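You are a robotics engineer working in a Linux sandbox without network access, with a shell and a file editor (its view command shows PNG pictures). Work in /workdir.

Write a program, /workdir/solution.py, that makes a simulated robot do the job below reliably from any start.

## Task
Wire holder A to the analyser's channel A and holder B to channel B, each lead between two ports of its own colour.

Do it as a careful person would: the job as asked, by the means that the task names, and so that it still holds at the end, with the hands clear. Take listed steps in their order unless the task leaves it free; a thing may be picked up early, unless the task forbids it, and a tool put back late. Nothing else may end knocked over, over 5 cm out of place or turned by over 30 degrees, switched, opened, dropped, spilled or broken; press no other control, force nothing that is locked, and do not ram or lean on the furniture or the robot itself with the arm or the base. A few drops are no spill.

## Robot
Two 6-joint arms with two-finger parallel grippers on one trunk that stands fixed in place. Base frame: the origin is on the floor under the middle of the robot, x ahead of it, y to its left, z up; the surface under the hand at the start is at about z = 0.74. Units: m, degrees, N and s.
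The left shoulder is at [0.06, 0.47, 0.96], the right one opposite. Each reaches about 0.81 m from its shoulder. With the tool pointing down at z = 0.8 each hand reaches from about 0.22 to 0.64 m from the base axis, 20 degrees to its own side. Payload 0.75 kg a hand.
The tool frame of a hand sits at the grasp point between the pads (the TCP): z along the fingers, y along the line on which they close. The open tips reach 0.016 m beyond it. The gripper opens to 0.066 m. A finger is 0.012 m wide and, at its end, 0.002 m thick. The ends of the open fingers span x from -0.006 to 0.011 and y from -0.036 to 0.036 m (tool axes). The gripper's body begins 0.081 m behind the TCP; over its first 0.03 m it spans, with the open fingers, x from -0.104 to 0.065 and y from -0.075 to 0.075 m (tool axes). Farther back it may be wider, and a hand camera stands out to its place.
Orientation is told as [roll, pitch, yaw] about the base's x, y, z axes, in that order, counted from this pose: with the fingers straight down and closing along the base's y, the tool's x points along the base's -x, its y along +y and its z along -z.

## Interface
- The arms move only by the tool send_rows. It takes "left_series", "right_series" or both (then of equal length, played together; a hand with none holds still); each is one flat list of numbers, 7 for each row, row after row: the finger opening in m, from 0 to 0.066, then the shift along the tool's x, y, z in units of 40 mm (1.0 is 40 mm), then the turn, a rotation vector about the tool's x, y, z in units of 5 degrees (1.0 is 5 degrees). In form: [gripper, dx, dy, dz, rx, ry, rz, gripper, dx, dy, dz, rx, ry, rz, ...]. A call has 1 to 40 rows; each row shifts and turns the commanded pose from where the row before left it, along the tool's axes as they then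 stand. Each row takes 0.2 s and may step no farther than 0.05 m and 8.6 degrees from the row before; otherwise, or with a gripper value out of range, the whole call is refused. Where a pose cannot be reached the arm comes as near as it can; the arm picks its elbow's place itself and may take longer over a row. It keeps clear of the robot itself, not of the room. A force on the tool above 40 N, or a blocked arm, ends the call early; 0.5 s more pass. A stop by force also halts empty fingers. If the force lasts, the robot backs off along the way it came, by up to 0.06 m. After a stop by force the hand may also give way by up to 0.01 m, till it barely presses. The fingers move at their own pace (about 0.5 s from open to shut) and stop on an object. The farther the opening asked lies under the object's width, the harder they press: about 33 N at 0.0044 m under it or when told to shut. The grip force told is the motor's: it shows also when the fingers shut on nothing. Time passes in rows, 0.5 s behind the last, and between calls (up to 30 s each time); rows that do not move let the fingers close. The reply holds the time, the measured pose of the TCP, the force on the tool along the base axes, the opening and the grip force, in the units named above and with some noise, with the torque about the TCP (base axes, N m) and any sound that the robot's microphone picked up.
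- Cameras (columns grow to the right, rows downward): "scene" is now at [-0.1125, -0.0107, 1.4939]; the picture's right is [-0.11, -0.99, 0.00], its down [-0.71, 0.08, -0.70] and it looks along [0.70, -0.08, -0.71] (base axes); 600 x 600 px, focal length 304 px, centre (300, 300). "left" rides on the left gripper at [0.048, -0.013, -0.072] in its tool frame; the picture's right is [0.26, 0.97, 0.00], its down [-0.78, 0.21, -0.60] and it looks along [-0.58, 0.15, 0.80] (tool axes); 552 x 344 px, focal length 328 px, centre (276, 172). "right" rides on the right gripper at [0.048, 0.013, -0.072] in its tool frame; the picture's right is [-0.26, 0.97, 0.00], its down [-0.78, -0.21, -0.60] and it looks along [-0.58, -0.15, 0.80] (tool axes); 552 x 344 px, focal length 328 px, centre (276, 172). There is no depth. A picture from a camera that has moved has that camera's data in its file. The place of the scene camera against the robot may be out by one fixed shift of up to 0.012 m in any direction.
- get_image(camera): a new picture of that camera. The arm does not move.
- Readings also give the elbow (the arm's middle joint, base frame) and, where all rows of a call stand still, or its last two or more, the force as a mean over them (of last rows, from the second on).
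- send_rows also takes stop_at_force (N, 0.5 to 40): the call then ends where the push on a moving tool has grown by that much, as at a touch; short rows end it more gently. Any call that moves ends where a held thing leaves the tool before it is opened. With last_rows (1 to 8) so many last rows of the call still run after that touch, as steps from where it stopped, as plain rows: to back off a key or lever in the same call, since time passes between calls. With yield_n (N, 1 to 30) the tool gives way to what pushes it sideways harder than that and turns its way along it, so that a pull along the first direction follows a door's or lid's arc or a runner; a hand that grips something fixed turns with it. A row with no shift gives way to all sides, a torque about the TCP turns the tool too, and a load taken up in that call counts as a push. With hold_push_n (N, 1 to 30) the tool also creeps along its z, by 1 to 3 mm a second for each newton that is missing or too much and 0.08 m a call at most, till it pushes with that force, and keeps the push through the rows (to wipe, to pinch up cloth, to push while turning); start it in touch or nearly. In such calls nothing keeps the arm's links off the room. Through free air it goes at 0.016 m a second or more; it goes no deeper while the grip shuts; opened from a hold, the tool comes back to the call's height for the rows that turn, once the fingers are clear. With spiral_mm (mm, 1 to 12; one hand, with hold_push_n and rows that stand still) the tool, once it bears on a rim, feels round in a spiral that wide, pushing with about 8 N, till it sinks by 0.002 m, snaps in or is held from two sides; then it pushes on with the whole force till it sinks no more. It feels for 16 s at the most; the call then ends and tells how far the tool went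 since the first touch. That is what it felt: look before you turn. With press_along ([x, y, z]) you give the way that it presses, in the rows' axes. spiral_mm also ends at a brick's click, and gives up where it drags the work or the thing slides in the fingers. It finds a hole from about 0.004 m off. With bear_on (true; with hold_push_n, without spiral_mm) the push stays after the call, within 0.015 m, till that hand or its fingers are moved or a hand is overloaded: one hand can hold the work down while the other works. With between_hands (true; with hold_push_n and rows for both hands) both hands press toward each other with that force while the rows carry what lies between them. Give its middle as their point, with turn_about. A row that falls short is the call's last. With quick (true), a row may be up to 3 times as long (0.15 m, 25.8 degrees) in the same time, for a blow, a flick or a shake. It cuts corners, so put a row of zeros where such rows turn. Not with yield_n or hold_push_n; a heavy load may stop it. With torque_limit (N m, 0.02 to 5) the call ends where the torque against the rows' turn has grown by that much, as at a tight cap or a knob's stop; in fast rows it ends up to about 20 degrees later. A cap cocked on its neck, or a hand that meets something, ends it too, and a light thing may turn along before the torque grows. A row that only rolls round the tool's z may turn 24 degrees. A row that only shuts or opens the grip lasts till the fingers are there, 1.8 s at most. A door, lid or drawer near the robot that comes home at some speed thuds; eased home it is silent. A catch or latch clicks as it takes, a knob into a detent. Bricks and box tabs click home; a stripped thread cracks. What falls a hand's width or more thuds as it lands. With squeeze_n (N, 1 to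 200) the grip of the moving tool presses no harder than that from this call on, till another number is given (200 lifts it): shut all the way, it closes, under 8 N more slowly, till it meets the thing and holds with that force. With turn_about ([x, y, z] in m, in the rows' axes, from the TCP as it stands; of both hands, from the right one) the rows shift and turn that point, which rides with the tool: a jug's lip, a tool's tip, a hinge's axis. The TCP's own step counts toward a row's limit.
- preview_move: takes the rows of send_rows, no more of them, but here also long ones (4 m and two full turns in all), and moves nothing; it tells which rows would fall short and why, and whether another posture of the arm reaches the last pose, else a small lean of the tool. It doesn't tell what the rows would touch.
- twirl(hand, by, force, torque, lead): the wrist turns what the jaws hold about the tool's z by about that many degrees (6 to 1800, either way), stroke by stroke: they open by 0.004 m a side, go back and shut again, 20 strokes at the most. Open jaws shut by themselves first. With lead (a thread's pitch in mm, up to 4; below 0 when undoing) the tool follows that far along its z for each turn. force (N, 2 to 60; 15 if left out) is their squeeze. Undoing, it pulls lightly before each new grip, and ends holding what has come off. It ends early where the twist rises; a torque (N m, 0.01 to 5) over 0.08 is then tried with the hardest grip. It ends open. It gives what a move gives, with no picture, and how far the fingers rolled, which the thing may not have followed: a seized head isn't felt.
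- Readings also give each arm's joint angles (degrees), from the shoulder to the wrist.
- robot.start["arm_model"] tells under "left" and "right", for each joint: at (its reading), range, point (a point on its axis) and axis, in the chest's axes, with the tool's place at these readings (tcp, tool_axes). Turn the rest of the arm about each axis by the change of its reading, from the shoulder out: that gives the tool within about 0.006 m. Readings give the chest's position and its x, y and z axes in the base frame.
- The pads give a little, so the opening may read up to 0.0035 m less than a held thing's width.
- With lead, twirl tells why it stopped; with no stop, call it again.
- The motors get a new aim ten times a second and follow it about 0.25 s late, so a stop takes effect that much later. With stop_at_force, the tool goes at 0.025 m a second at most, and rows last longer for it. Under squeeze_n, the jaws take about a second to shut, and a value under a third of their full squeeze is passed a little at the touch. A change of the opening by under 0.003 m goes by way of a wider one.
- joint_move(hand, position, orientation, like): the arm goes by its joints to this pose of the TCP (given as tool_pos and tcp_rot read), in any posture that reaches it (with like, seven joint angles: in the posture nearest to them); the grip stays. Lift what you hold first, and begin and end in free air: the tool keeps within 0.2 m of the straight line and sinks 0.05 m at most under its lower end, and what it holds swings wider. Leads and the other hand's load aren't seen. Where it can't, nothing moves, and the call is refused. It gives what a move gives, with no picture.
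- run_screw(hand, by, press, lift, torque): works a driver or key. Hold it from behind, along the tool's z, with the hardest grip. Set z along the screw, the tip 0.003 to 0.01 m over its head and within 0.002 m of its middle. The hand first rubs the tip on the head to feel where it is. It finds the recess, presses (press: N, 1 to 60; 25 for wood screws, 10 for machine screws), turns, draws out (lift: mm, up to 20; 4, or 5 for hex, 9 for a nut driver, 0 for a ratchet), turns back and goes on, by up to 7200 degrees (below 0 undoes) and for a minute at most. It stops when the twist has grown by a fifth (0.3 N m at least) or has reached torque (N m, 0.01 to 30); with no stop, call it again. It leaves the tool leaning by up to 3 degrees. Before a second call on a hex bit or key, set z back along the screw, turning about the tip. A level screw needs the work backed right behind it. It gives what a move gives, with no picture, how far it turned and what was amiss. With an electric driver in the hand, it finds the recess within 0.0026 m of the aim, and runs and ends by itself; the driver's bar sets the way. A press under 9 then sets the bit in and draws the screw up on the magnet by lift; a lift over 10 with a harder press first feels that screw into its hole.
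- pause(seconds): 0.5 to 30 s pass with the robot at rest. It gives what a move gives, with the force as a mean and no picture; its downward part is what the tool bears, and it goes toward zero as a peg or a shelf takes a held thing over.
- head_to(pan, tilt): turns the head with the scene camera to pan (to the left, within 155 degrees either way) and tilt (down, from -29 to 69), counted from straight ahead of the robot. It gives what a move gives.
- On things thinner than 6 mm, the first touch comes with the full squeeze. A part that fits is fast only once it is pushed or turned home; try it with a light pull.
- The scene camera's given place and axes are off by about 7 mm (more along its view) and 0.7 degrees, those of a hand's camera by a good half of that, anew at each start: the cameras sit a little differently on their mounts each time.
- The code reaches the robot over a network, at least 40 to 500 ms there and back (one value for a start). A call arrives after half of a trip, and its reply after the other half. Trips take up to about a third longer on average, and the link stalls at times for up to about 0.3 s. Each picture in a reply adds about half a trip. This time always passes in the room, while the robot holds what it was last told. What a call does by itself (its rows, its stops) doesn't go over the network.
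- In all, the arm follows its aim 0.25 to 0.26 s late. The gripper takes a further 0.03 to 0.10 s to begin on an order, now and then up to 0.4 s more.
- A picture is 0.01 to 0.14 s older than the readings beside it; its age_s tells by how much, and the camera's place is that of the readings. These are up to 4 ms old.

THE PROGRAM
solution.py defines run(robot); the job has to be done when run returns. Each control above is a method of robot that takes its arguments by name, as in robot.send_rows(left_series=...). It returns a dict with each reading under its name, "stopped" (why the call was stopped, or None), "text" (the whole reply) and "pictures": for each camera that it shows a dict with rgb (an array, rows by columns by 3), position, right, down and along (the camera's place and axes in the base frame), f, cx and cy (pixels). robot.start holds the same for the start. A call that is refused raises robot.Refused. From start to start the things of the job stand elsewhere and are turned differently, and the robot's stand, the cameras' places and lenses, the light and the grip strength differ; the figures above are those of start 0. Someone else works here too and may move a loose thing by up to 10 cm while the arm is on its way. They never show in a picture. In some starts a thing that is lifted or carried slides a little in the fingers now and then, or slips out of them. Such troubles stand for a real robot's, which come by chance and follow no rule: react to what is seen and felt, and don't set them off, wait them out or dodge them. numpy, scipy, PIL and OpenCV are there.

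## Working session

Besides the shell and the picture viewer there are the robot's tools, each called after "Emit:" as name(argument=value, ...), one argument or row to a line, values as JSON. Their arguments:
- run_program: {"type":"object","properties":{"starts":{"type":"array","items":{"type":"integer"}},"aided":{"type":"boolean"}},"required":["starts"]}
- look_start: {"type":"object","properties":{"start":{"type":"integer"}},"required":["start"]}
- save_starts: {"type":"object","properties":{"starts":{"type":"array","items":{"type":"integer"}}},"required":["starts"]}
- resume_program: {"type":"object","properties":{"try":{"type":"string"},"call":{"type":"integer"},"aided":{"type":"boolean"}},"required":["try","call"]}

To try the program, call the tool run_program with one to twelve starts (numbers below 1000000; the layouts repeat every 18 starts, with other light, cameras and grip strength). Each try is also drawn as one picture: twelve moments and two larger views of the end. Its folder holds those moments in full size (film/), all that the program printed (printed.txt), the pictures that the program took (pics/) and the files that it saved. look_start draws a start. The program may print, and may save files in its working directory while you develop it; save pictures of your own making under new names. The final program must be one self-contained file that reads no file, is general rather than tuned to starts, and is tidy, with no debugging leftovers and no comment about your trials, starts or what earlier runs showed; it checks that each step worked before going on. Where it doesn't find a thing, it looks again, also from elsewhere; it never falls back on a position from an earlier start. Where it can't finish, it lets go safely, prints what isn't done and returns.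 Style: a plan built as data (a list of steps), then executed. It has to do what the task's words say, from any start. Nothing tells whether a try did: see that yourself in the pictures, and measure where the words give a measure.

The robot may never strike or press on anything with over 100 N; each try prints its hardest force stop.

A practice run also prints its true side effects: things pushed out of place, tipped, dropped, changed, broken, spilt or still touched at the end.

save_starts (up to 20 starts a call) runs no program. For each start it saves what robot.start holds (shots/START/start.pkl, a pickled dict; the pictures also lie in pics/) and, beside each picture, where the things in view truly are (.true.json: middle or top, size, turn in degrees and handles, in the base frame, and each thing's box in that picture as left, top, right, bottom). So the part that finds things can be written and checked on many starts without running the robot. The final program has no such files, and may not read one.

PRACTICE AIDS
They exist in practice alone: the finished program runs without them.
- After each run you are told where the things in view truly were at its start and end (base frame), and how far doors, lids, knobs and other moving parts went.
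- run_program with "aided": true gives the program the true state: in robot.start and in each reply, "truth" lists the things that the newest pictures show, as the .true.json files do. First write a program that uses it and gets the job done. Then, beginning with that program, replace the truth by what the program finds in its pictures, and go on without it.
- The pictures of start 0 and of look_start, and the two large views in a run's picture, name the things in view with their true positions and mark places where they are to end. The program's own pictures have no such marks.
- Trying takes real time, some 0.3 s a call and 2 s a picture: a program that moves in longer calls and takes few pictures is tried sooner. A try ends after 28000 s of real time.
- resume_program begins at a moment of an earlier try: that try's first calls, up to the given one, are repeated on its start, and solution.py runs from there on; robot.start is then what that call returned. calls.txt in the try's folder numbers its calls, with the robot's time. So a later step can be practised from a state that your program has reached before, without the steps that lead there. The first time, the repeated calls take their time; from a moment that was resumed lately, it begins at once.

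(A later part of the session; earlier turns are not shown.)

```bash
cd /workdir; cat dev/p/70_job.py
```

```text
# ---------------------------------------------------------------- doing the steps

# Views that calibrate an arm: the panel counted from its own side, and the hand's yaw, tilt and roll.
CALIBRATION_VIEWS = [(0, 0, 10, 0), (0, 45, 5, 0), (0, 35, 35, 0), (0, 0, 40, 0), (0, -10, 20, 25), (0, -40, 35, 0),
                     (0, -60, 5, 0), (1, -25, 10, 0), (1, -35, 40, 0), (1, 10, 30, -25), (2, -45, 35, 0)]
HELD_WIDTHS = (0.009, 0.0128)
MOST_ROUNDS = 45
# Where the pin is aimed, to the left and up, each time that it has missed the hole.
AIMS = np.array([(0, 0), (0, 2.2), (0, -2.2), (2, 0), (-2, 0), (0, 4.5), (0, -4.5)]) / 1000
# Pushes, in newtons ahead, to the left and up; the next one is tried whenever the plug does not go on.
ENTERING = [(0, 0, 0), (4, 0, 0), (8, 0, 0), (8, 0, 4), (8, 0, -4), (8, 4, 0), (8, -4, 0), (12, 0, 0)]
SNAPPING = [(6, 0, 0), (11, 0, 0), (15, 0, 0), (18, 0, 0), (18, 0, 6), (18, 0, -6), (18, 6, 0), (18, -6, 0),
            (22, 0, 0), (22, -5, 5), (22, 5, -5), (22, -5, -5), (22, 5, 5), (26, 0, 0)]
ENTERED = 0.0065


class Job:
    def __init__(self, robot):
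        self.robot = robot
        self.arms = [Arm(robot, side) for side in SIDES]
        self.arm = self.arms[0]  # the arm at work; the other one is parked
        self.room = self.bench = self.hold = None
        self.failures = []  # where a grip has failed

    # Getting about.

    def park_pose(self, arm):
        return np.array([0.26, 0.5 * arm.sign, 1.06]), tool_axes(0, 0)

    def use(self, arm):
        if arm is not self.arm:
            self.travel(self.park_pose(self.arm))
            self.arm = arm

    def travel(self, goal, **options):
        """Bring the working arm to a pose by the lowest way that keeps clear of everything."""
        arm = self.arm
        start = arm.pose()
        held = [] if self.hold is None else [self.hold.tip(), self.hold.middle + self.hold.pointing * HALF_BODY]
        lowest, step = (0.84, 0.045) if arm.grip > 0 else (0.82, 0.025)
        opening = max(arm.width, options.get("grip", 0))
        for height, back, upright in sorted(itertools.product((0, 0.04, 0.08, 0.13), (0, 0.04, 0.09), (0, 0.1)), key=sum):
            vias = [(np.r_[point[:2] + back * unit(arm.shoulder[:2] - point[:2]), max(point[2], lowest + height)],
                     tool_axes(tool_angles(axes)[0], 0.1) if upright else axes) for point, axes in (start, goal)]
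            way = arm.way([via for via, end in zip(vias, (start, goal)) if via[0][2] > end[0][2] or back or upright]
                          + [goal], step)
            if way and self.is_clear([arm.pose(q) for q in [arm.q] + way], opening, held):
                return arm.go(way, **options)
        raise Setback(f"the {arm.side} arm finds no clear way")

    def is_clear(self, poses, opening, held):
        """Whether a way keeps its distance, which may shrink only toward ends that are themselves close."""
        points = np.array([point for point, _ in poses])
        gaps = np.array([self.room.clearance(pose, opening, held) for pose in poses])
        needed = np.min([gaps[i] + 0.15 * np.linalg.norm(points - points[i], axis=1) for i in (0, -1)], axis=0)
        return (np.all(gaps > np.minimum(needed - 0.002, 0.02))
                and points[:, 2].min() > min(points[0, 2], points[-1, 2], 0.8) - 0.005)

    def vantage(self, target, leans, reaches, row=172):
        """The first of these views of a target that the working arm can take safely, or None."""
        for lean, reach in itertools.product(leans, reaches):
            pose = self.arm.aim(target, tool_axes(*lean), reach, row)
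            if pose[0][2] > 0.8 and strain(self.arm, pose) < np.inf and self.room.clearance(pose, WIDE_OPEN) > 0.035:
                return pose
        return None

    def look_from(self, pose):
        self.travel(pose, rest=2, grip=WIDE_OPEN)
        return self.arm.picture()

    def hidden(self, view):
        return finger_mask(self.arm, view) | self.room.mask(view)

    # Finding things.

    def locate_panels(self):
        for arm in self.arms:
            arm.move(self.park_pose(arm), step=0.045)
        for head in (None, (-8, 42), (0, 48), (-16, 38), (-8, 52)):
            if head:
                self.robot.head_to(pan=head[0], tilt=head[1])
            panels = find_panels(view_of(self.robot.get_image(camera="scene")["pictures"]["scene"]))
            if panels:
                self.room = Room(panels)
                return
        raise Setback("the holders and the analyser are not to be seen")

    def calibrate(self):
        calibration = Calibration(self.arms, self.room.panels)
        for arm in self.arms:
            self.use(arm)
            for panel, yaw, tilt, roll in CALIBRATION_VIEWS:
                target = self.room.panels[panel if arm.sign > 0 else 3 - panel].middle
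                lean = np.radians([yaw * arm.sign, tilt, roll * arm.sign])
                pose = self.vantage(target, [lean], np.arange(0.17, 0.42, 0.02), 190)
                if pose:
                    calibration.add(arm, self.look_from(pose), 60)
        calibration.fit()

    def survey(self, shift=0.0):
        """Map the whole bench from above, each half with the arm on its side; a shift gives other viewpoints."""
        low, high = self.room.bench()
        self.bench = BenchMap(low, high)
        targets = [np.array([low[0] + 0.15 + abs(shift) / 2, y + shift, PLUG_Z])
                   for y in np.linspace(low[1] + 0.11, high[1] - 0.12, 6)]
        leans = sorted(itertools.product((0, -15, -30, -45), (-28, -18, -8, 2), (0, -10, -20, -30, 10, 20, 30)),
                       key=lambda lean: np.hypot(lean[1] + 32, lean[2]) + 0.4 * abs(lean[0]))
        for arm in sorted(self.arms, key=lambda arm: arm is not self.arm):
            self.use(arm)
            for target in sorted((t for t in targets if (t[1] + 0.03) * arm.sign > 0), key=lambda t: t[1] * arm.sign):
                pose = self.vantage(target, np.radians(leans) * [arm.sign, 1, arm.sign], (0.4, 0.34))
                if pose:
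                    view = self.look_from(pose)
                    self.bench.add(view, self.hidden(view))

    def inspect(self):
        """Look at every plug that was seated; note those that are out and plan a push for those not quite home."""
        steps = []
        leans = sorted(itertools.product((0, -15, 15, -30), (-25, -12, 0, 12), (0, -12, 12, -24)),
                       key=lambda lean: np.hypot(lean[1] + 15, lean[2]) + 0.6 * abs(lean[0]))
        for index in sorted({port.panel for port in self.room.plugged}, reverse=self.arm.sign < 0):
            self.use(self.arms[index // 2])
            target = self.room.plug_in(Port(index, COLOURS[1])).middle
            pose = self.vantage(target, np.radians(leans) * [self.arm.sign, 1, self.arm.sign], (0.23, 0.28), 200)
            view = pose and self.look_from(pose)
            for port in [port for port in self.room.plugged if view and port.panel == index]:
                gap = seating_gap(view, self.room, port)
        for arm in self.arms:
            arm.heard_pop = False
        return steps

    def look_closely(self, plug, roll):
        """A fresh map of the bench around a plug."""
        leans = sorted(itertools.product((0, 0.4, -0.4), (-0.25, -0.08, 0.1), (0, 0.25, -0.25, 0.5, -0.5)),
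                       key=lambda lean: abs(lean[0]) + np.hypot(lean[1] + 0.4, lean[2] - roll / 2))
        pose = self.vantage(plug.middle, np.array(leans) + [plug.yaw, 0, 0], (0.19, 0.23, 0.28), 140)
        if pose is None:
            return self.bench
        view = self.look_from(pose)
        near = BenchMap(plug.middle - 0.07, plug.middle + 0.07)
        near.add(view, self.hidden(view))
        return near

    # The steps.

    def take(self, step):
        self.use(step.grip.arm)
        near = self.look_closely(step.plug, step.grip.roll)
        plug = next((plug for plug in near.plugs(step.plug.colour) if distance(plug.middle, step.plug.middle) < 0.025
                     and abs(wrap(plug.yaw - step.plug.yaw)) < 0.6), None)
        if plug is None:
            self.failures.append(step.plug.middle)
            raise Setback(f"the {step.plug.colour} plug is not where it was")
        grip = best_grip(self.room, near, [self.arm], plug, step.port)
        if grip is None or grip.cost > step.grip.cost + 2.5:
            self.failures.append(plug.middle)
            raise Setback(f"the {plug.colour} plug is not free to be gripped")
        self.pinch(plug, grip, PLUG_RADIUS, HELD_WIDTHS)
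        self.hold = Hold.of(plug, self.arm.pose())
        self.arm.move(grip.pose(plug, HOVER), step=0.012)

    def pinch(self, thing, grip, radius, widths):
        """Come down over a lying plug or cable and shut the fingers on it."""
        arm = self.arm
        self.travel(grip.pose(thing, HOVER, radius), grip=grip.opening)
        arm.settle(*grip.pose(thing, 0.014, radius), 0.0012)
        arm.move(grip.pose(thing, 0.005, radius), step=0.006)
        if arm.settle(*grip.pose(thing, 0.0, radius), 0.001)[2] < 0.003:
            arm.set_grip(0.0, 5)
            if widths[0] < arm.width < widths[1]:
                return
        self.failures.append(thing.middle)
        raise Setback(f"the fingers did not get hold of the {thing.colour} lead")

    def let_go(self, opening=0.02):
        """Open the fingers a little and draw them back along themselves."""
        arm = self.arm
        self.hold = None
        arm.relax()
        arm.set_grip(opening)
        point, axes = arm.pose()
        for way in (-axes[:, 2], UP, unit(arm.shoulder - point)):
            if arm.solve(point + 0.04 * way, axes) is not None:
                return arm.move((point + 0.04 * way, axes), step=0.014)

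    def seat(self, step):
        for aim in AIMS:
            roll = self.line_up(step.port, aim)
            if self.push(step.port, roll, ENTERING, ENTERED, aim):
                return self.finish(step.port, roll)
            self.back_off(step.port, roll)
        raise Setback(f"the pin does not find the hole of {step.port}")

    def hover(self, port, roll):
        point, axes = self.hold.pose_at(self.room, port, -0.022, roll)
        return point + 0.014 * UP, axes

    def roll_for(self, port):
        cost, roll = best_seat(self.room, self.arm, self.hold, port)
        if cost == np.inf:
            raise Setback(f"{port} cannot be reached with this grip")
        return roll

    def look_at_hold(self):
        """See where in the fingers the plug now is."""
        hold, share = fit_hold(hand_view(self.arm, self.arm.picture()), self.hold)
        if self.arm.width < HELD_WIDTHS[0] or share < 0.4:
            raise Setback(f"the {hold.colour} plug is not seen to sit in the fingers")
        self.hold = hold

    def line_up(self, port, aim):
        """Bring the held pin to just before a port, from above and without turning back; tell the hand's roll."""
        hover = self.hover(port, self.roll_for(port))
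        if distance(hover[0], self.arm.pose()[0]) > 0.012:
            self.travel(hover, rest=2)
        self.look_at_hold()
        roll = self.roll_for(port)
        for depth, above in ((-0.016, 0.007), (-0.011, 0.002), (-0.007, 0.0), (-0.003, 0.0)):
            point, axes = self.hold.pose_at(self.room, port, depth, roll)
            self.arm.move((point + [0.0, aim[0], aim[1] + above], axes), step=0.006)
        return roll

    def back_off(self, port, roll):
        self.arm.relax()
        self.arm.move(self.hold.pose_at(self.room, port, -0.006, roll), self.hover(port, roll), step=0.006, rest=2)

    def tip_offset(self, port):
        """How deep the held pin is in a port, and how far it is off its axis."""
        point, axes = self.arm.pose()
        offset = point + axes @ self.hold.tip() - self.room.place(port)
        depth = offset @ self.room.axis(port)
        return depth, offset - depth * self.room.axis(port)

    def push(self, port, roll, pushes, goal=np.inf, aim=(0.0, 0.0)):
        """Push the plug to a depth, or until it snaps, leading each soft joint by what the push will bend it."""
        arm, hold = self.arm, self.hold
        pushes, shift, most = list(pushes), np.array([0.0, *aim]), np.inf
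        depth, aside = self.tip_offset(port)
        while pushes and depth < PIN_LENGTH[hold.colour] + 0.005:
            if depth < 0.0:
                miss = aside - [0.0, *aim]
                shift -= 0.6 * (miss - np.clip(miss, -0.0006, 0.0006))
            point, axes = hold.pose_at(self.room, port, depth + 0.0025, roll)
            q = arm.solve(point + shift, axes)
            if q is None:
                return False
            force = rot_z(self.room.panels[port.panel].yaw) @ np.minimum(pushes[0], most)
            bend = arm.jacobian(q).T @ np.r_[force, np.cross(axes @ hold.middle, force)] / STIFFNESS
            went = arm.send([q + arm.lag + bend], [0.0], touching=True)
            before, (depth, aside) = depth, self.tip_offset(port)
            if arm.heard("snap") or depth > goal:
                return True
            if not went:
                return False
            if np.linalg.norm(arm.force) > 33:
                most = min(most, pushes[0][0])
            if depth - before < 0.001:
                pushes.pop(0)
        return False

    def finish(self, port, roll):
        """Push a plug that has entered until it snaps; where it jams, let it straighten itself and grip it anew."""
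        grip = self.hold
        for tries_left in (2, 1, 0):
            if self.arm.heard("snap") or self.push(port, roll, SNAPPING):
                self.room.plugged.add(port)
                return self.let_go()
            self.arm.relax()
            self.look_at_hold()
            depth = self.tip_offset(port)[0]
            if depth < ENTERED or not tries_left:
                break
            self.arm.set_grip(0.019)
            self.grip_in_port(port, grip, depth, roll)
        self.back_off(port, roll)
        raise Setback(f"the plug does not snap into {port}")

    def grip_in_port(self, port, hold, depth, roll):
        """Shut the fingers on a plug that sticks in a port, coming up to it the way that it is to go."""
        for short in (0.007, 0.003, 0.0):
            self.arm.move(hold.pose_at(self.room, port, depth - short, roll), step=0.006)
        self.arm.set_grip(0.0, 5)
        self.hold = hold
        if self.arm.width < HELD_WIDTHS[0]:
            raise Setback(f"the plug is no longer in {port}")

    def lay_down(self, step):
        pose = self.hold.pose_for(step.place.middle, step.place.yaw)
        self.travel((pose[0] + HOVER * UP, pose[1]))
        self.put_down(pose)

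    def put_down(self, pose):
        self.arm.move((pose[0] + 0.008 * UP, pose[1]), step=0.01)
        self.arm.settle(pose[0] + 0.001 * UP, pose[1], 0.0015, 2)
        self.let_go()

    def drag(self, step):
        self.use(step.grip.arm)
        self.pinch(step.piece, step.grip, CABLE_RADIUS, (0.0015, 0.0065))
        end = Plug(step.piece.colour, step.goal, step.piece.yaw)
        self.arm.move(step.grip.pose(step.piece, 0.012, CABLE_RADIUS), step.grip.pose(end, 0.012, CABLE_RADIUS),
                      step=0.012)
        self.put_down(step.grip.pose(end, radius=CABLE_RADIUS))

    def recover(self, port):
        """Leave the working hand empty and in free air; a plug that it holds is laid in the open."""
        arm = self.arm
        if self.hold and port and arm.width > HELD_WIDTHS[0]:
            anchor = self.room.plug_in(port.partner()).at(-0.024) if port.partner() in self.room.plugged else None
            place = resting_place(self.room, self.bench, self.arms, arm, self.hold, arm.pose()[0], port, anchor)
            if place:
                return self.lay_down(LayDown(port, anchor, place))
        if arm.grip < WIDE_OPEN:
            self.let_go()

    def next_steps(self):
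        """A plan from a fresh look at the ports and the bench; empty if nothing more can be done."""
        if len(self.room.plugged) == len(ALL_PORTS) or any(arm.heard_pop for arm in self.arms):
            steps = self.inspect()
            if steps or len(self.room.plugged) == len(ALL_PORTS):
                return steps
        for shift in (0.0, 0.07, -0.07):
            self.survey(shift)
            steps = Planner(self.room, self.bench, self.arms, self.failures).plan()
            if steps:
                return steps
        return []

    def wire(self):
        actions = {Take: self.take, Seat: self.seat, LayDown: self.lay_down, Drag: self.drag}
        for _ in range(MOST_ROUNDS):
            step = None
            try:
                plan = self.next_steps()
                if not plan:
                    return
                for step in plan:
                    actions[type(step)](step)
            except Setback as setback:
                print(f"Planning anew: {setback}.")
                try:
                    self.recover(getattr(step, "port", None))
                except Setback as setback:
                    print(f"Letting go: {setback}.")
                    self.let_go()


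def run(robot):
    job = Job(robot)
    job.locate_panels()
    job.calibrate()
    job.wire()
    job.travel(job.park_pose(job.arm))
    print("Not done:", [str(port) for port in ALL_PORTS if port not in job.room.plugged])
```

```bash
cd /workdir; cat dev/p/50_room.py dev/p/60_plan.py
```

```text
# ---------------------------------------------------------------- keeping clear

def block(*spans, spacing=0.025):
    """A grid of points over a block."""
    return np.array(list(itertools.product(*(np.linspace(a, b, int(abs(b - a) / spacing) + 2) for a, b in spans))))


FINGER = np.array([[x, y * (0.002 + 0.42 * up), 0.016 - up] for up in np.arange(0, 0.072, 0.006)
                   for x in (-0.0022 - 0.22 * up, 0.003, 0.008 + 0.22 * up) for y in (0, 1)])
HAND_BODY = np.vstack([block((-0.027, 0.022), (-0.075, 0.075), (-0.081, -0.104)),
                       block((-0.104, -0.07), (-0.024, 0.024), (-0.09, -0.13)),
                       block((0.04, 0.064), (-0.024, 0.024), (-0.066, -0.09)),
                       block((-0.035, 0.035), (-0.035, 0.035), (-0.13, -0.23), spacing=0.08)])


def hand_points(opening):
    """Points, in the tool frame, on the fingers, the rail, the cameras and the wrist."""
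    finger = FINGER + [0, opening / 2, 0]
    return np.vstack([finger, finger * [1, -1, 1], HAND_BODY])


class Room:
    """The panels, which of their ports hold a plug, and all that a hand has to keep clear of."""

    def __init__(self, panels):
        self.panels = panels
        self.plugged = set()

    def place(self, port):
        return self.panels[port.panel].port(port.colour)

    def axis(self, port):
        return heading(self.panels[port.panel].yaw)

    def plug_in(self, port):
        """A plug that is fully home in a port."""
        return Plug(port.colour, self.place(port) - HALF_BODY * self.axis(port), self.panels[port.panel].yaw, 1.2)

    def under_loops(self, point, side):
        """From 0 at its rim to 1, how far a point lies in the place where the leads of side 0 or 1 hang when wired."""
        one, other = self.panels[2 * side:2 * side + 2]
        local = (point - (one.middle + other.middle) / 2) @ rot_z((one.yaw + other.yaw) / 2)
        return max(1 - np.linalg.norm(local[:2] / LOOP_REACH, 4), 0.0)

    def overhung(self, point, own=None):
        """Whether a lead, other than the one in a port, may already hang over a point."""
        return any(self.under_loops(point, port.panel // 2) for port in self.plugged if port != own)

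    def bench(self):
        """The corners of the part of the bench on which the leads lie."""
        face = np.mean([panel.middle[0] for panel in self.panels])
        return (np.array([face - BENCH_DEPTH, self.panels[-1].middle[1] - 0.28]),
                np.array([face + 0.12, self.panels[0].middle[1] + 0.33]))

    def boxes(self):
        """Holders, analyser, seated plugs, the deck and the bench's clutter, as (origin, axes, low, high)."""
        holder_a, channel_a, channel_b, holder_b = self.panels
        width = distance(channel_a.middle, channel_b.middle) / 2 + 0.064
        cases = [(holder_a.middle, holder_a.yaw, 0.066, 0.1, 0.045),
                 ((channel_a.middle + channel_b.middle) / 2, channel_a.yaw, width, 0.16, 0.075),
                 (holder_b.middle, holder_b.yaw, 0.066, 0.1, 0.045)]
        boxes = [(origin, rot_z(yaw), (0.0, -half, TABLE_Z - PORT_Z), (depth, half, top))
                 for origin, yaw, half, depth, top in cases]
        boxes += [(self.place(port), rot_z(self.panels[port.panel].yaw), (-0.038, -0.006, -0.007), (0, 0.006, 0.006))
                  for port in self.plugged]
        low, high = self.bench()
        return boxes + [(np.zeros(3), np.eye(3), (-0.3, -0.6, TABLE_Z), (0.175, 0.6, 0.84)),
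                        (np.zeros(3), np.eye(3), (low[0], high[1] + 0.01, TABLE_Z), (high[0], high[1] + 0.2, 0.88))]

    def distance(self, points):
        """How far each point is from the nearest box; below zero inside one."""
        origins, axes, lows, highs = (np.array(part)[:, None] for part in zip(*self.boxes()))
        local = (points - origins) @ axes[:, 0]
        outside = np.maximum(lows - local, local - highs)
        return (np.linalg.norm(np.maximum(outside, 0), axis=-1) + np.minimum(outside.max(axis=-1), 0)).min(axis=0)

    def clearance(self, pose, opening, held=()):
        """The gap between a hand, with the points of what it holds, and the boxes."""
        points = pose[0] + np.vstack([hand_points(opening), *held]) @ pose[1].T
        return min(self.distance(points).min(), points[2 * len(FINGER):, 2].min() - TABLE_Z)

    def mask(self, view):
        """The pixels in which a box hides the bench."""
        mask = np.zeros(view.rgb.shape[:2], np.uint8)
        for origin, axes, low, high in self.boxes():
            points = origin + block(*zip(low, high), spacing=0.04) @ axes.T
            points = points[view.local(points)[:, 2] > 0.02]
            if len(points):
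                cv2.fillConvexPoly(mask, cv2.convexHull(np.round(view.pixel(points)).astype(np.int32)), 1)
        return cv2.dilate(mask, np.ones((5, 5))) > 0



def seating_gap(view, room, port):
    """How far a plug stands out of its port in a picture, or None if there is no plug in it."""
    seated = Hold(port.colour, room.plug_in(port).middle, room.axis(port))
    plug, share = fit_hold(view, seated)
    return (seated.middle - plug.middle) @ room.axis(port) if share > 0.4 else None


# ---------------------------------------------------------------- choosing grips

HOVER = 0.026


@dataclass
class Grip:
    """A way to take a lying thing: the hand's lean, where along it the fingers' heels go, their opening."""
    arm: Arm
    tilt: float
    roll: float
    ahead: float
    opening: float
    cost: float = 0.0

    def pose(self, plug, above=0.0, radius=PLUG_RADIUS):
        """With the fingers just down on the bench, or drawn back from there by above."""
        axes = tool_axes(plug.yaw, self.tilt, self.roll)
        down = rot_z(plug.yaw) @ rot_x(self.roll) @ -UP
        depth = (radius - 0.0004 - (radius + 0.002) * abs(np.sin(self.roll))) / np.cos(self.roll)
        centre = np.r_[plug.at(self.ahead)[:2], TABLE_Z + radius]
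        return centre + down * (depth - above) - axes @ FINGER_HEEL, axes


def strain(arm, pose):
    """From 0 for an easy posture upward; infinite where the arm cannot work."""
    q = arm.solve(*pose)
    if q is None:
        return np.inf
    lift, elbow, wrist = np.degrees(q[[1, 2, 4]])
    if lift > 65 or elbow < 26 or wrist < 18:
        return np.inf
    return ramp(elbow, 55, 26) + ramp(wrist, 30, 18)


def best_seat(room, arm, hold, port):
    """The cost of the best way to push a held plug into a port, and the hand's roll about the plug."""
    best = (np.inf, 0.0)
    for roll in np.radians([0, 10, -10, 20, -20, 30, -30, 40, -40]):
        cost = (roll / 0.5) ** 2
        if cost < best[0]:
            poses = [hold.pose_at(room, port, depth, roll) for depth in (PIN_LENGTH[port.colour], -0.03)]
            cost += max(strain(arm, pose) for pose in poses)
        if cost < best[0] and room.clearance(poses[0], 0.02) > 0.003:
            best = (cost, roll)
    return best


def crowding(bench, plug, ahead, opening, radius=PLUG_RADIUS):
    """How much of the bench under and between the fingers is taken up by something else."""
    along = np.arange(ahead - 0.003, ahead + 0.0115, 0.002)[:, None]
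    across = np.linspace(radius + 0.0025, opening / 2 + 0.004, 4)
    return max(np.mean(np.max([bench.score(c, plug.at(along, side * across)) for c in COLOURS], axis=0))
               for side in (-1, 1))


def covering(bench, plug):
    """How much of a plug lies under a lead of another colour."""
    points = plug.at(np.arange(-0.014, 0.013, 0.002)[:, None], np.array([-0.003, 0.0, 0.003]))
    others = [bench.score(colour, points) for colour in ("red", "yellow") if colour != plug.colour]
    return np.mean(np.max(others, axis=0) if plug.colour == "black" else 1 - bench.score(plug.colour, points))


def best_grip(room, bench, arms, plug, port=None, radius=PLUG_RADIUS):
    """The best grip on a lying plug, with which the same arm can also seat it if a port is given; or None."""
    spans = sorted((8 * crowding(bench, plug, ahead, opening, radius) + 40 * abs(ahead + 0.004) + extra, ahead, opening)
                   for ahead in (-0.004, -0.007, -0.01, -0.001)
                   for extra, opening in ((0.0, 2 * radius + 0.011), (0.3, 2 * radius + 0.006)))
    rearmost = next(span for span in spans if span[1] == -0.01)
    options = sorted((cost + ((tilt - 18) / 20) ** 2 + (roll / 20) ** 2, tilt, roll, ahead, opening)
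                     for tilt in (18, 11, 26, 34, 5, -4, -14) for roll in (0, 8, -8, 15, -15, 21, -21, 27, -27, 33, -33)
                     for cost, ahead, opening in [spans[0] if tilt > 10 else rearmost])
    best = None
    for arm in arms:
        seats = {}
        for cost, tilt, roll, ahead, opening in options:
            if best and cost >= best.cost:
                break
            grip = Grip(arm, np.radians(tilt), np.radians(roll), ahead, opening, cost)
            pose = grip.pose(plug, radius=radius)
            grip.cost += max(strain(arm, pose), strain(arm, grip.pose(plug, HOVER, radius)))
            if port and grip.cost < np.inf:
                if tilt not in seats:
                    seats[tilt] = best_seat(room, arm, Hold.of(plug, pose), port)[0]
                grip.cost += seats[tilt]
            if grip.cost < (best.cost if best else np.inf) and room.clearance(pose, opening) > 0.005:
                best = grip
    return best


def clutter(bench, plug):
    """How much of the bench around a place for a plug is taken up or unseen."""
    shares = []
    for back, front, aside in ((0.04, 0.036, 0.024), (0.024, 0.03, 0.012)):
        points = plug.at(np.arange(-back, front, 0.003)[:, None], np.arange(-aside, aside + 0.001, 0.003))
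        shares.append(np.mean(np.max([bench.score(c, points) for c in COLOURS] + [~bench.seen(points)], axis=0)))
    return sum(shares)


def open_spots(room):
    """A grid of places on the bench that are well clear of the panels, of hanging leads and of its edge."""
    low, high = room.bench()
    spots = block((max(low[0] + 0.045, 0.25), low[0] + BENCH_DEPTH - 0.07), (low[1] + 0.08, high[1] - 0.08),
                  (PLUG_Z, PLUG_Z), spacing=0.018)[::2]
    return [spot for spot in spots if not any(room.under_loops(spot + [0.012, 0, 0], side) for side in (0, 1))]


def resting_place(room, bench, arms, arm, hold, origin, port, anchor):
    """Where to lay a held plug, whose cable comes from an anchor, so that it can be taken anew; or None."""
    options = []
    for spot, yaw in itertools.product(open_spots(room), np.radians([0, 30, -30, 60, -60, 90, -90])):
        cost = 4 * distance(spot, origin) + 3 * distance(spot, room.place(port))
        cost += 0.3 * abs(wrap(yaw - tool_angles(arm.pose()[1])[0])) * (anchor is None)
        if anchor is not None:
            cost += 40 * max(distance(spot, anchor) - 0.27, 0) + 10 * max(0.13 - distance(spot, anchor), 0)
            cost -= heading(yaw) @ unit(spot - anchor)
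        options.append((cost, len(options), Plug(hold.colour, spot, yaw)))
    options = sorted((cost + 12 * clutter(bench, plug), i, plug) for cost, i, plug in sorted(options)[:700])
    for _, _, plug in options[:250]:
        pose = hold.pose_for(plug.middle, plug.yaw)
        if strain(arm, pose) < 0.7 and room.clearance(pose, 0.024) > 0.01:
            grip = best_grip(room, bench, arms, plug, port)
            if grip and grip.cost < 2.5:
                return plug
    return None


# ---------------------------------------------------------------- the plan

@dataclass
class Take:
    """Look closely at a lying plug and pick it up, in a grip that suits a port if one is given."""
    plug: Plug
    grip: Grip
    port: Port = None


@dataclass
class Seat:
    """Push the held plug into a port until it snaps home."""
    port: Port


@dataclass
class PushHome:
    """Grip a plug that stands out of its port by a gap, and push it until it snaps home."""
    port: Port
    gap: float


@dataclass
class LayDown:
    """Put the held plug, whose cable comes from an anchor, in an open place where it can be taken for a port."""
    port: Port
    anchor: np.ndarray
    place: Plug = None


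@dataclass
class Drag:
    """Draw a plug that cannot be gripped into the open, by a piece of its cable."""
    piece: Plug
    grip: Grip
    goal: np.ndarray


class Planner:
    """Makes the list of steps for the lead that is best wired next."""

    def __init__(self, room, bench, arms, failures):
        self.room, self.bench, self.arms, self.failures = room, bench, arms, failures

    def plan(self):
        options, plugs, self.leads = [], [], []
        for colour in COLOURS:
            leads, singles = find_leads(self.bench, self.room, colour)
            self.leads += leads
            plugs += singles + [end for lead in leads for end in lead.ends if isinstance(end, Plug)]
            options += [option for lead in leads for option in self.for_lead(lead, leads)]
            options += [option for plug in singles for option in self.for_single(plug, leads)]
        options = [(cost + self.harm(steps, plugs), steps) for cost, steps in options if steps]
        for _, steps in sorted(options, key=lambda option: option[0]):
            if not isinstance(steps[-1], LayDown) or self.find_place(*steps):
                return steps
        return []

    def find_place(self, take, lay_down):
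        hold = Hold.of(take.plug, take.grip.pose(take.plug))
        lay_down.place = resting_place(self.room, self.bench, self.arms, take.grip.arm, hold, take.plug.middle,
                                       lay_down.port, lay_down.anchor)
        return lay_down.place

    def free_ports(self, colour, y, other_y=None):
        """The empty pair of ports, left one first, for a lead that lies at y while its twin lies at other_y."""
        pairs = [pair for pair in ((Port(i, colour), Port(i + 1, colour)) for i in (0, 2))
                 if self.room.plugged.isdisjoint(pair)]
        if other_y is None:
            other_y = (self.room.panels[1].middle[1] + self.room.panels[2].middle[1]) / 2
        return pairs[0 if y > other_y else -1] if pairs else None

    def for_lead(self, lead, leads):
        doubt = 3 * max(0.9 - lead.score, 0)
        if isinstance(lead.ends[0], Port):
            for cost, steps in self.for_plug(lead.ends[1], lead.ends[0].partner(), lead):
                yield cost + doubt - 3, steps
            return
        twins = [other.cable[:, 1].mean() for other in leads if other is not lead and isinstance(other.ends[0], Plug)]
        ports = self.free_ports(lead.ends[0].colour, lead.cable[:, 1].mean(), *twins)
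        jobs = list(zip(sorted(lead.ends, key=lambda end: -end.middle[1]), ports))
        for (first, first_port), (second, second_port) in (jobs, jobs[::-1]):
            for cost, steps in self.for_plug(first, first_port, lead):
                if isinstance(steps[-1], Seat):
                    later_cost, later = self.follow_up(first_port, second, second_port)
                    yield cost + doubt + later_cost, steps + later
                else:
                    yield cost + doubt + 2, steps

    def follow_up(self, first_port, plug, port):
        """The cost of going on with a lead's second plug, and the steps for it if it will stay where it is."""
        anchor = self.room.plug_in(first_port).at(-0.06)
        pulled = distance(anchor, plug.middle) - CABLE_LENGTH
        overhung = self.room.overhung(plug.middle + max(pulled, 0) * unit(anchor - plug.middle))
        self.room.plugged.add(first_port)
        grip = best_grip(self.room, self.bench, self.arms, plug, port)
        self.room.plugged.remove(first_port)
        cost = min(grip.cost if grip else np.inf, 4) + self.trouble(plug)
        if pulled > 0:
            return 0.4 * cost + 0.5 + 5 * pulled + 4 * overhung, []
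        if overhung or cost >= 4:
            return 0.8 * cost + 4 * overhung, []
        return 0.8 * cost, [Take(plug, grip, port), Seat(port)]

    def for_single(self, plug, leads):
        """A plug whose cable cannot be followed is used only where it can belong to just one lead."""
        ports = [port for port in ALL_PORTS if port.colour == plug.colour and port not in self.room.plugged]
        waiting = [port for port in ports if port.partner() in self.room.plugged
                   and not any(lead.ends[0] == port.partner() for lead in leads)]
        whole = sum(isinstance(lead.ends[0], Plug) for lead in leads)
        empty = sum(port.partner() in ports for port in ports) // 2
        if len(waiting) == 1 and whole == empty:
            port, doubt = waiting[0], 0
        elif not waiting and whole < empty:
            twins = [lead.cable[:, 1].mean() for lead in leads if isinstance(lead.ends[0], Plug)]
            pair = self.free_ports(plug.colour, plug.at(-CABLE_LENGTH / 2)[1], *twins)
            port, doubt = pair[int(plug.yaw < 0)], 5
        else:
            return
        for cost, steps in self.for_plug(plug, port, None):
            yield cost + doubt, steps

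    def for_plug(self, plug, port, lead):
        """The ways to get on with one plug, each as its cost and its steps."""
        options = []
        grip = best_grip(self.room, self.bench, self.arms, plug, port)
        if grip:
            options.append((grip.cost + self.trouble(plug), [Take(plug, grip, port), Seat(port)]))
        in_the_way = max(self.room.under_loops(plug.middle, side) for side in (0, 1))
        if not grip or grip.cost > 2 or in_the_way:
            grip = best_grip(self.room, self.bench, self.arms, plug)
            anchor = lead and lead.cable[0 if plug is lead.ends[1] else -1]
            if grip:
                options.append((grip.cost + self.trouble(plug) + 2 + in_the_way,
                                [Take(plug, grip), LayDown(port, anchor)]))
        if lead and all(cost > 4 for cost, _ in options):
            options += self.drags(plug, lead)
        return options

    def trouble(self, plug):
        return 12 * covering(self.bench, plug) + 2.5 * self.failed_near(plug.middle)

    def failed_near(self, point):
        return sum(distance(point, spot) < 0.012 for spot in self.failures)

    def drags(self, plug, lead):
        cable = evenly(lead.cable if plug is lead.ends[0] else lead.cable[::-1], 0.01)
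        for i in range(2, min(len(cable) - 6, 19), 2):
            tangent = cable[i - 1] - cable[i + 1]
            piece = Plug(plug.colour, cable[i], np.arctan2(tangent[1], tangent[0]))
            grip = best_grip(self.room, self.bench, self.arms, piece, radius=CABLE_RADIUS)
            goal = grip and self.drag_goal(plug, piece, grip, cable, i)
            if goal is not None:
                cost = 4.5 + grip.cost + 0.05 * i + 4 * covering(self.bench, piece) + 2.5 * self.failed_near(cable[i])
                yield cost, [Drag(piece, grip, goal)]

    def drag_goal(self, plug, piece, grip, cable, index):
        """Where to take a piece of cable so that the plug behind it comes to lie in the open."""
        trailing, rest = length(cable[:index + 1]) + 0.024, length(cable[index:])
        options = []
        for spot in open_spots(self.room):
            pull = distance(spot, plug.middle) - trailing
            if 0.04 < pull < 0.16:
                way = unit(plug.middle - spot)
                end = Plug(plug.colour, spot + way * trailing, np.arctan2(way[1], way[0]))
                cost = (15 * clutter(self.bench, end) + 5 * pull + 40 * max(distance(spot, cable[-1]) - rest + 0.03, 0)
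                        + 40 * max(0.08 - self.room.distance(end.middle[None])[0], 0))
                options.append((cost, len(options), spot))
        for _, _, spot in sorted(options):
            pose = grip.pose(Plug(plug.colour, spot, piece.yaw), radius=CABLE_RADIUS)
            if strain(grip.arm, pose) < np.inf and self.room.clearance(pose, grip.opening) > 0.01:
                return spot
        return None

    def harm(self, steps, plugs):
        """The cost of hanging a cable over other plugs, or of moving a plug without need."""
        seats = [step for step in steps if isinstance(step, Seat)]
        if not seats:
            return 1.0
        own = next(lead.ends for lead in self.leads + [Lead((steps[0].plug,), None, 0)] if steps[0].plug in lead.ends)
        return sum(10.0 for plug in plugs
                   if plug not in own and self.room.under_loops(plug.middle, seats[0].port.panel // 2))
```

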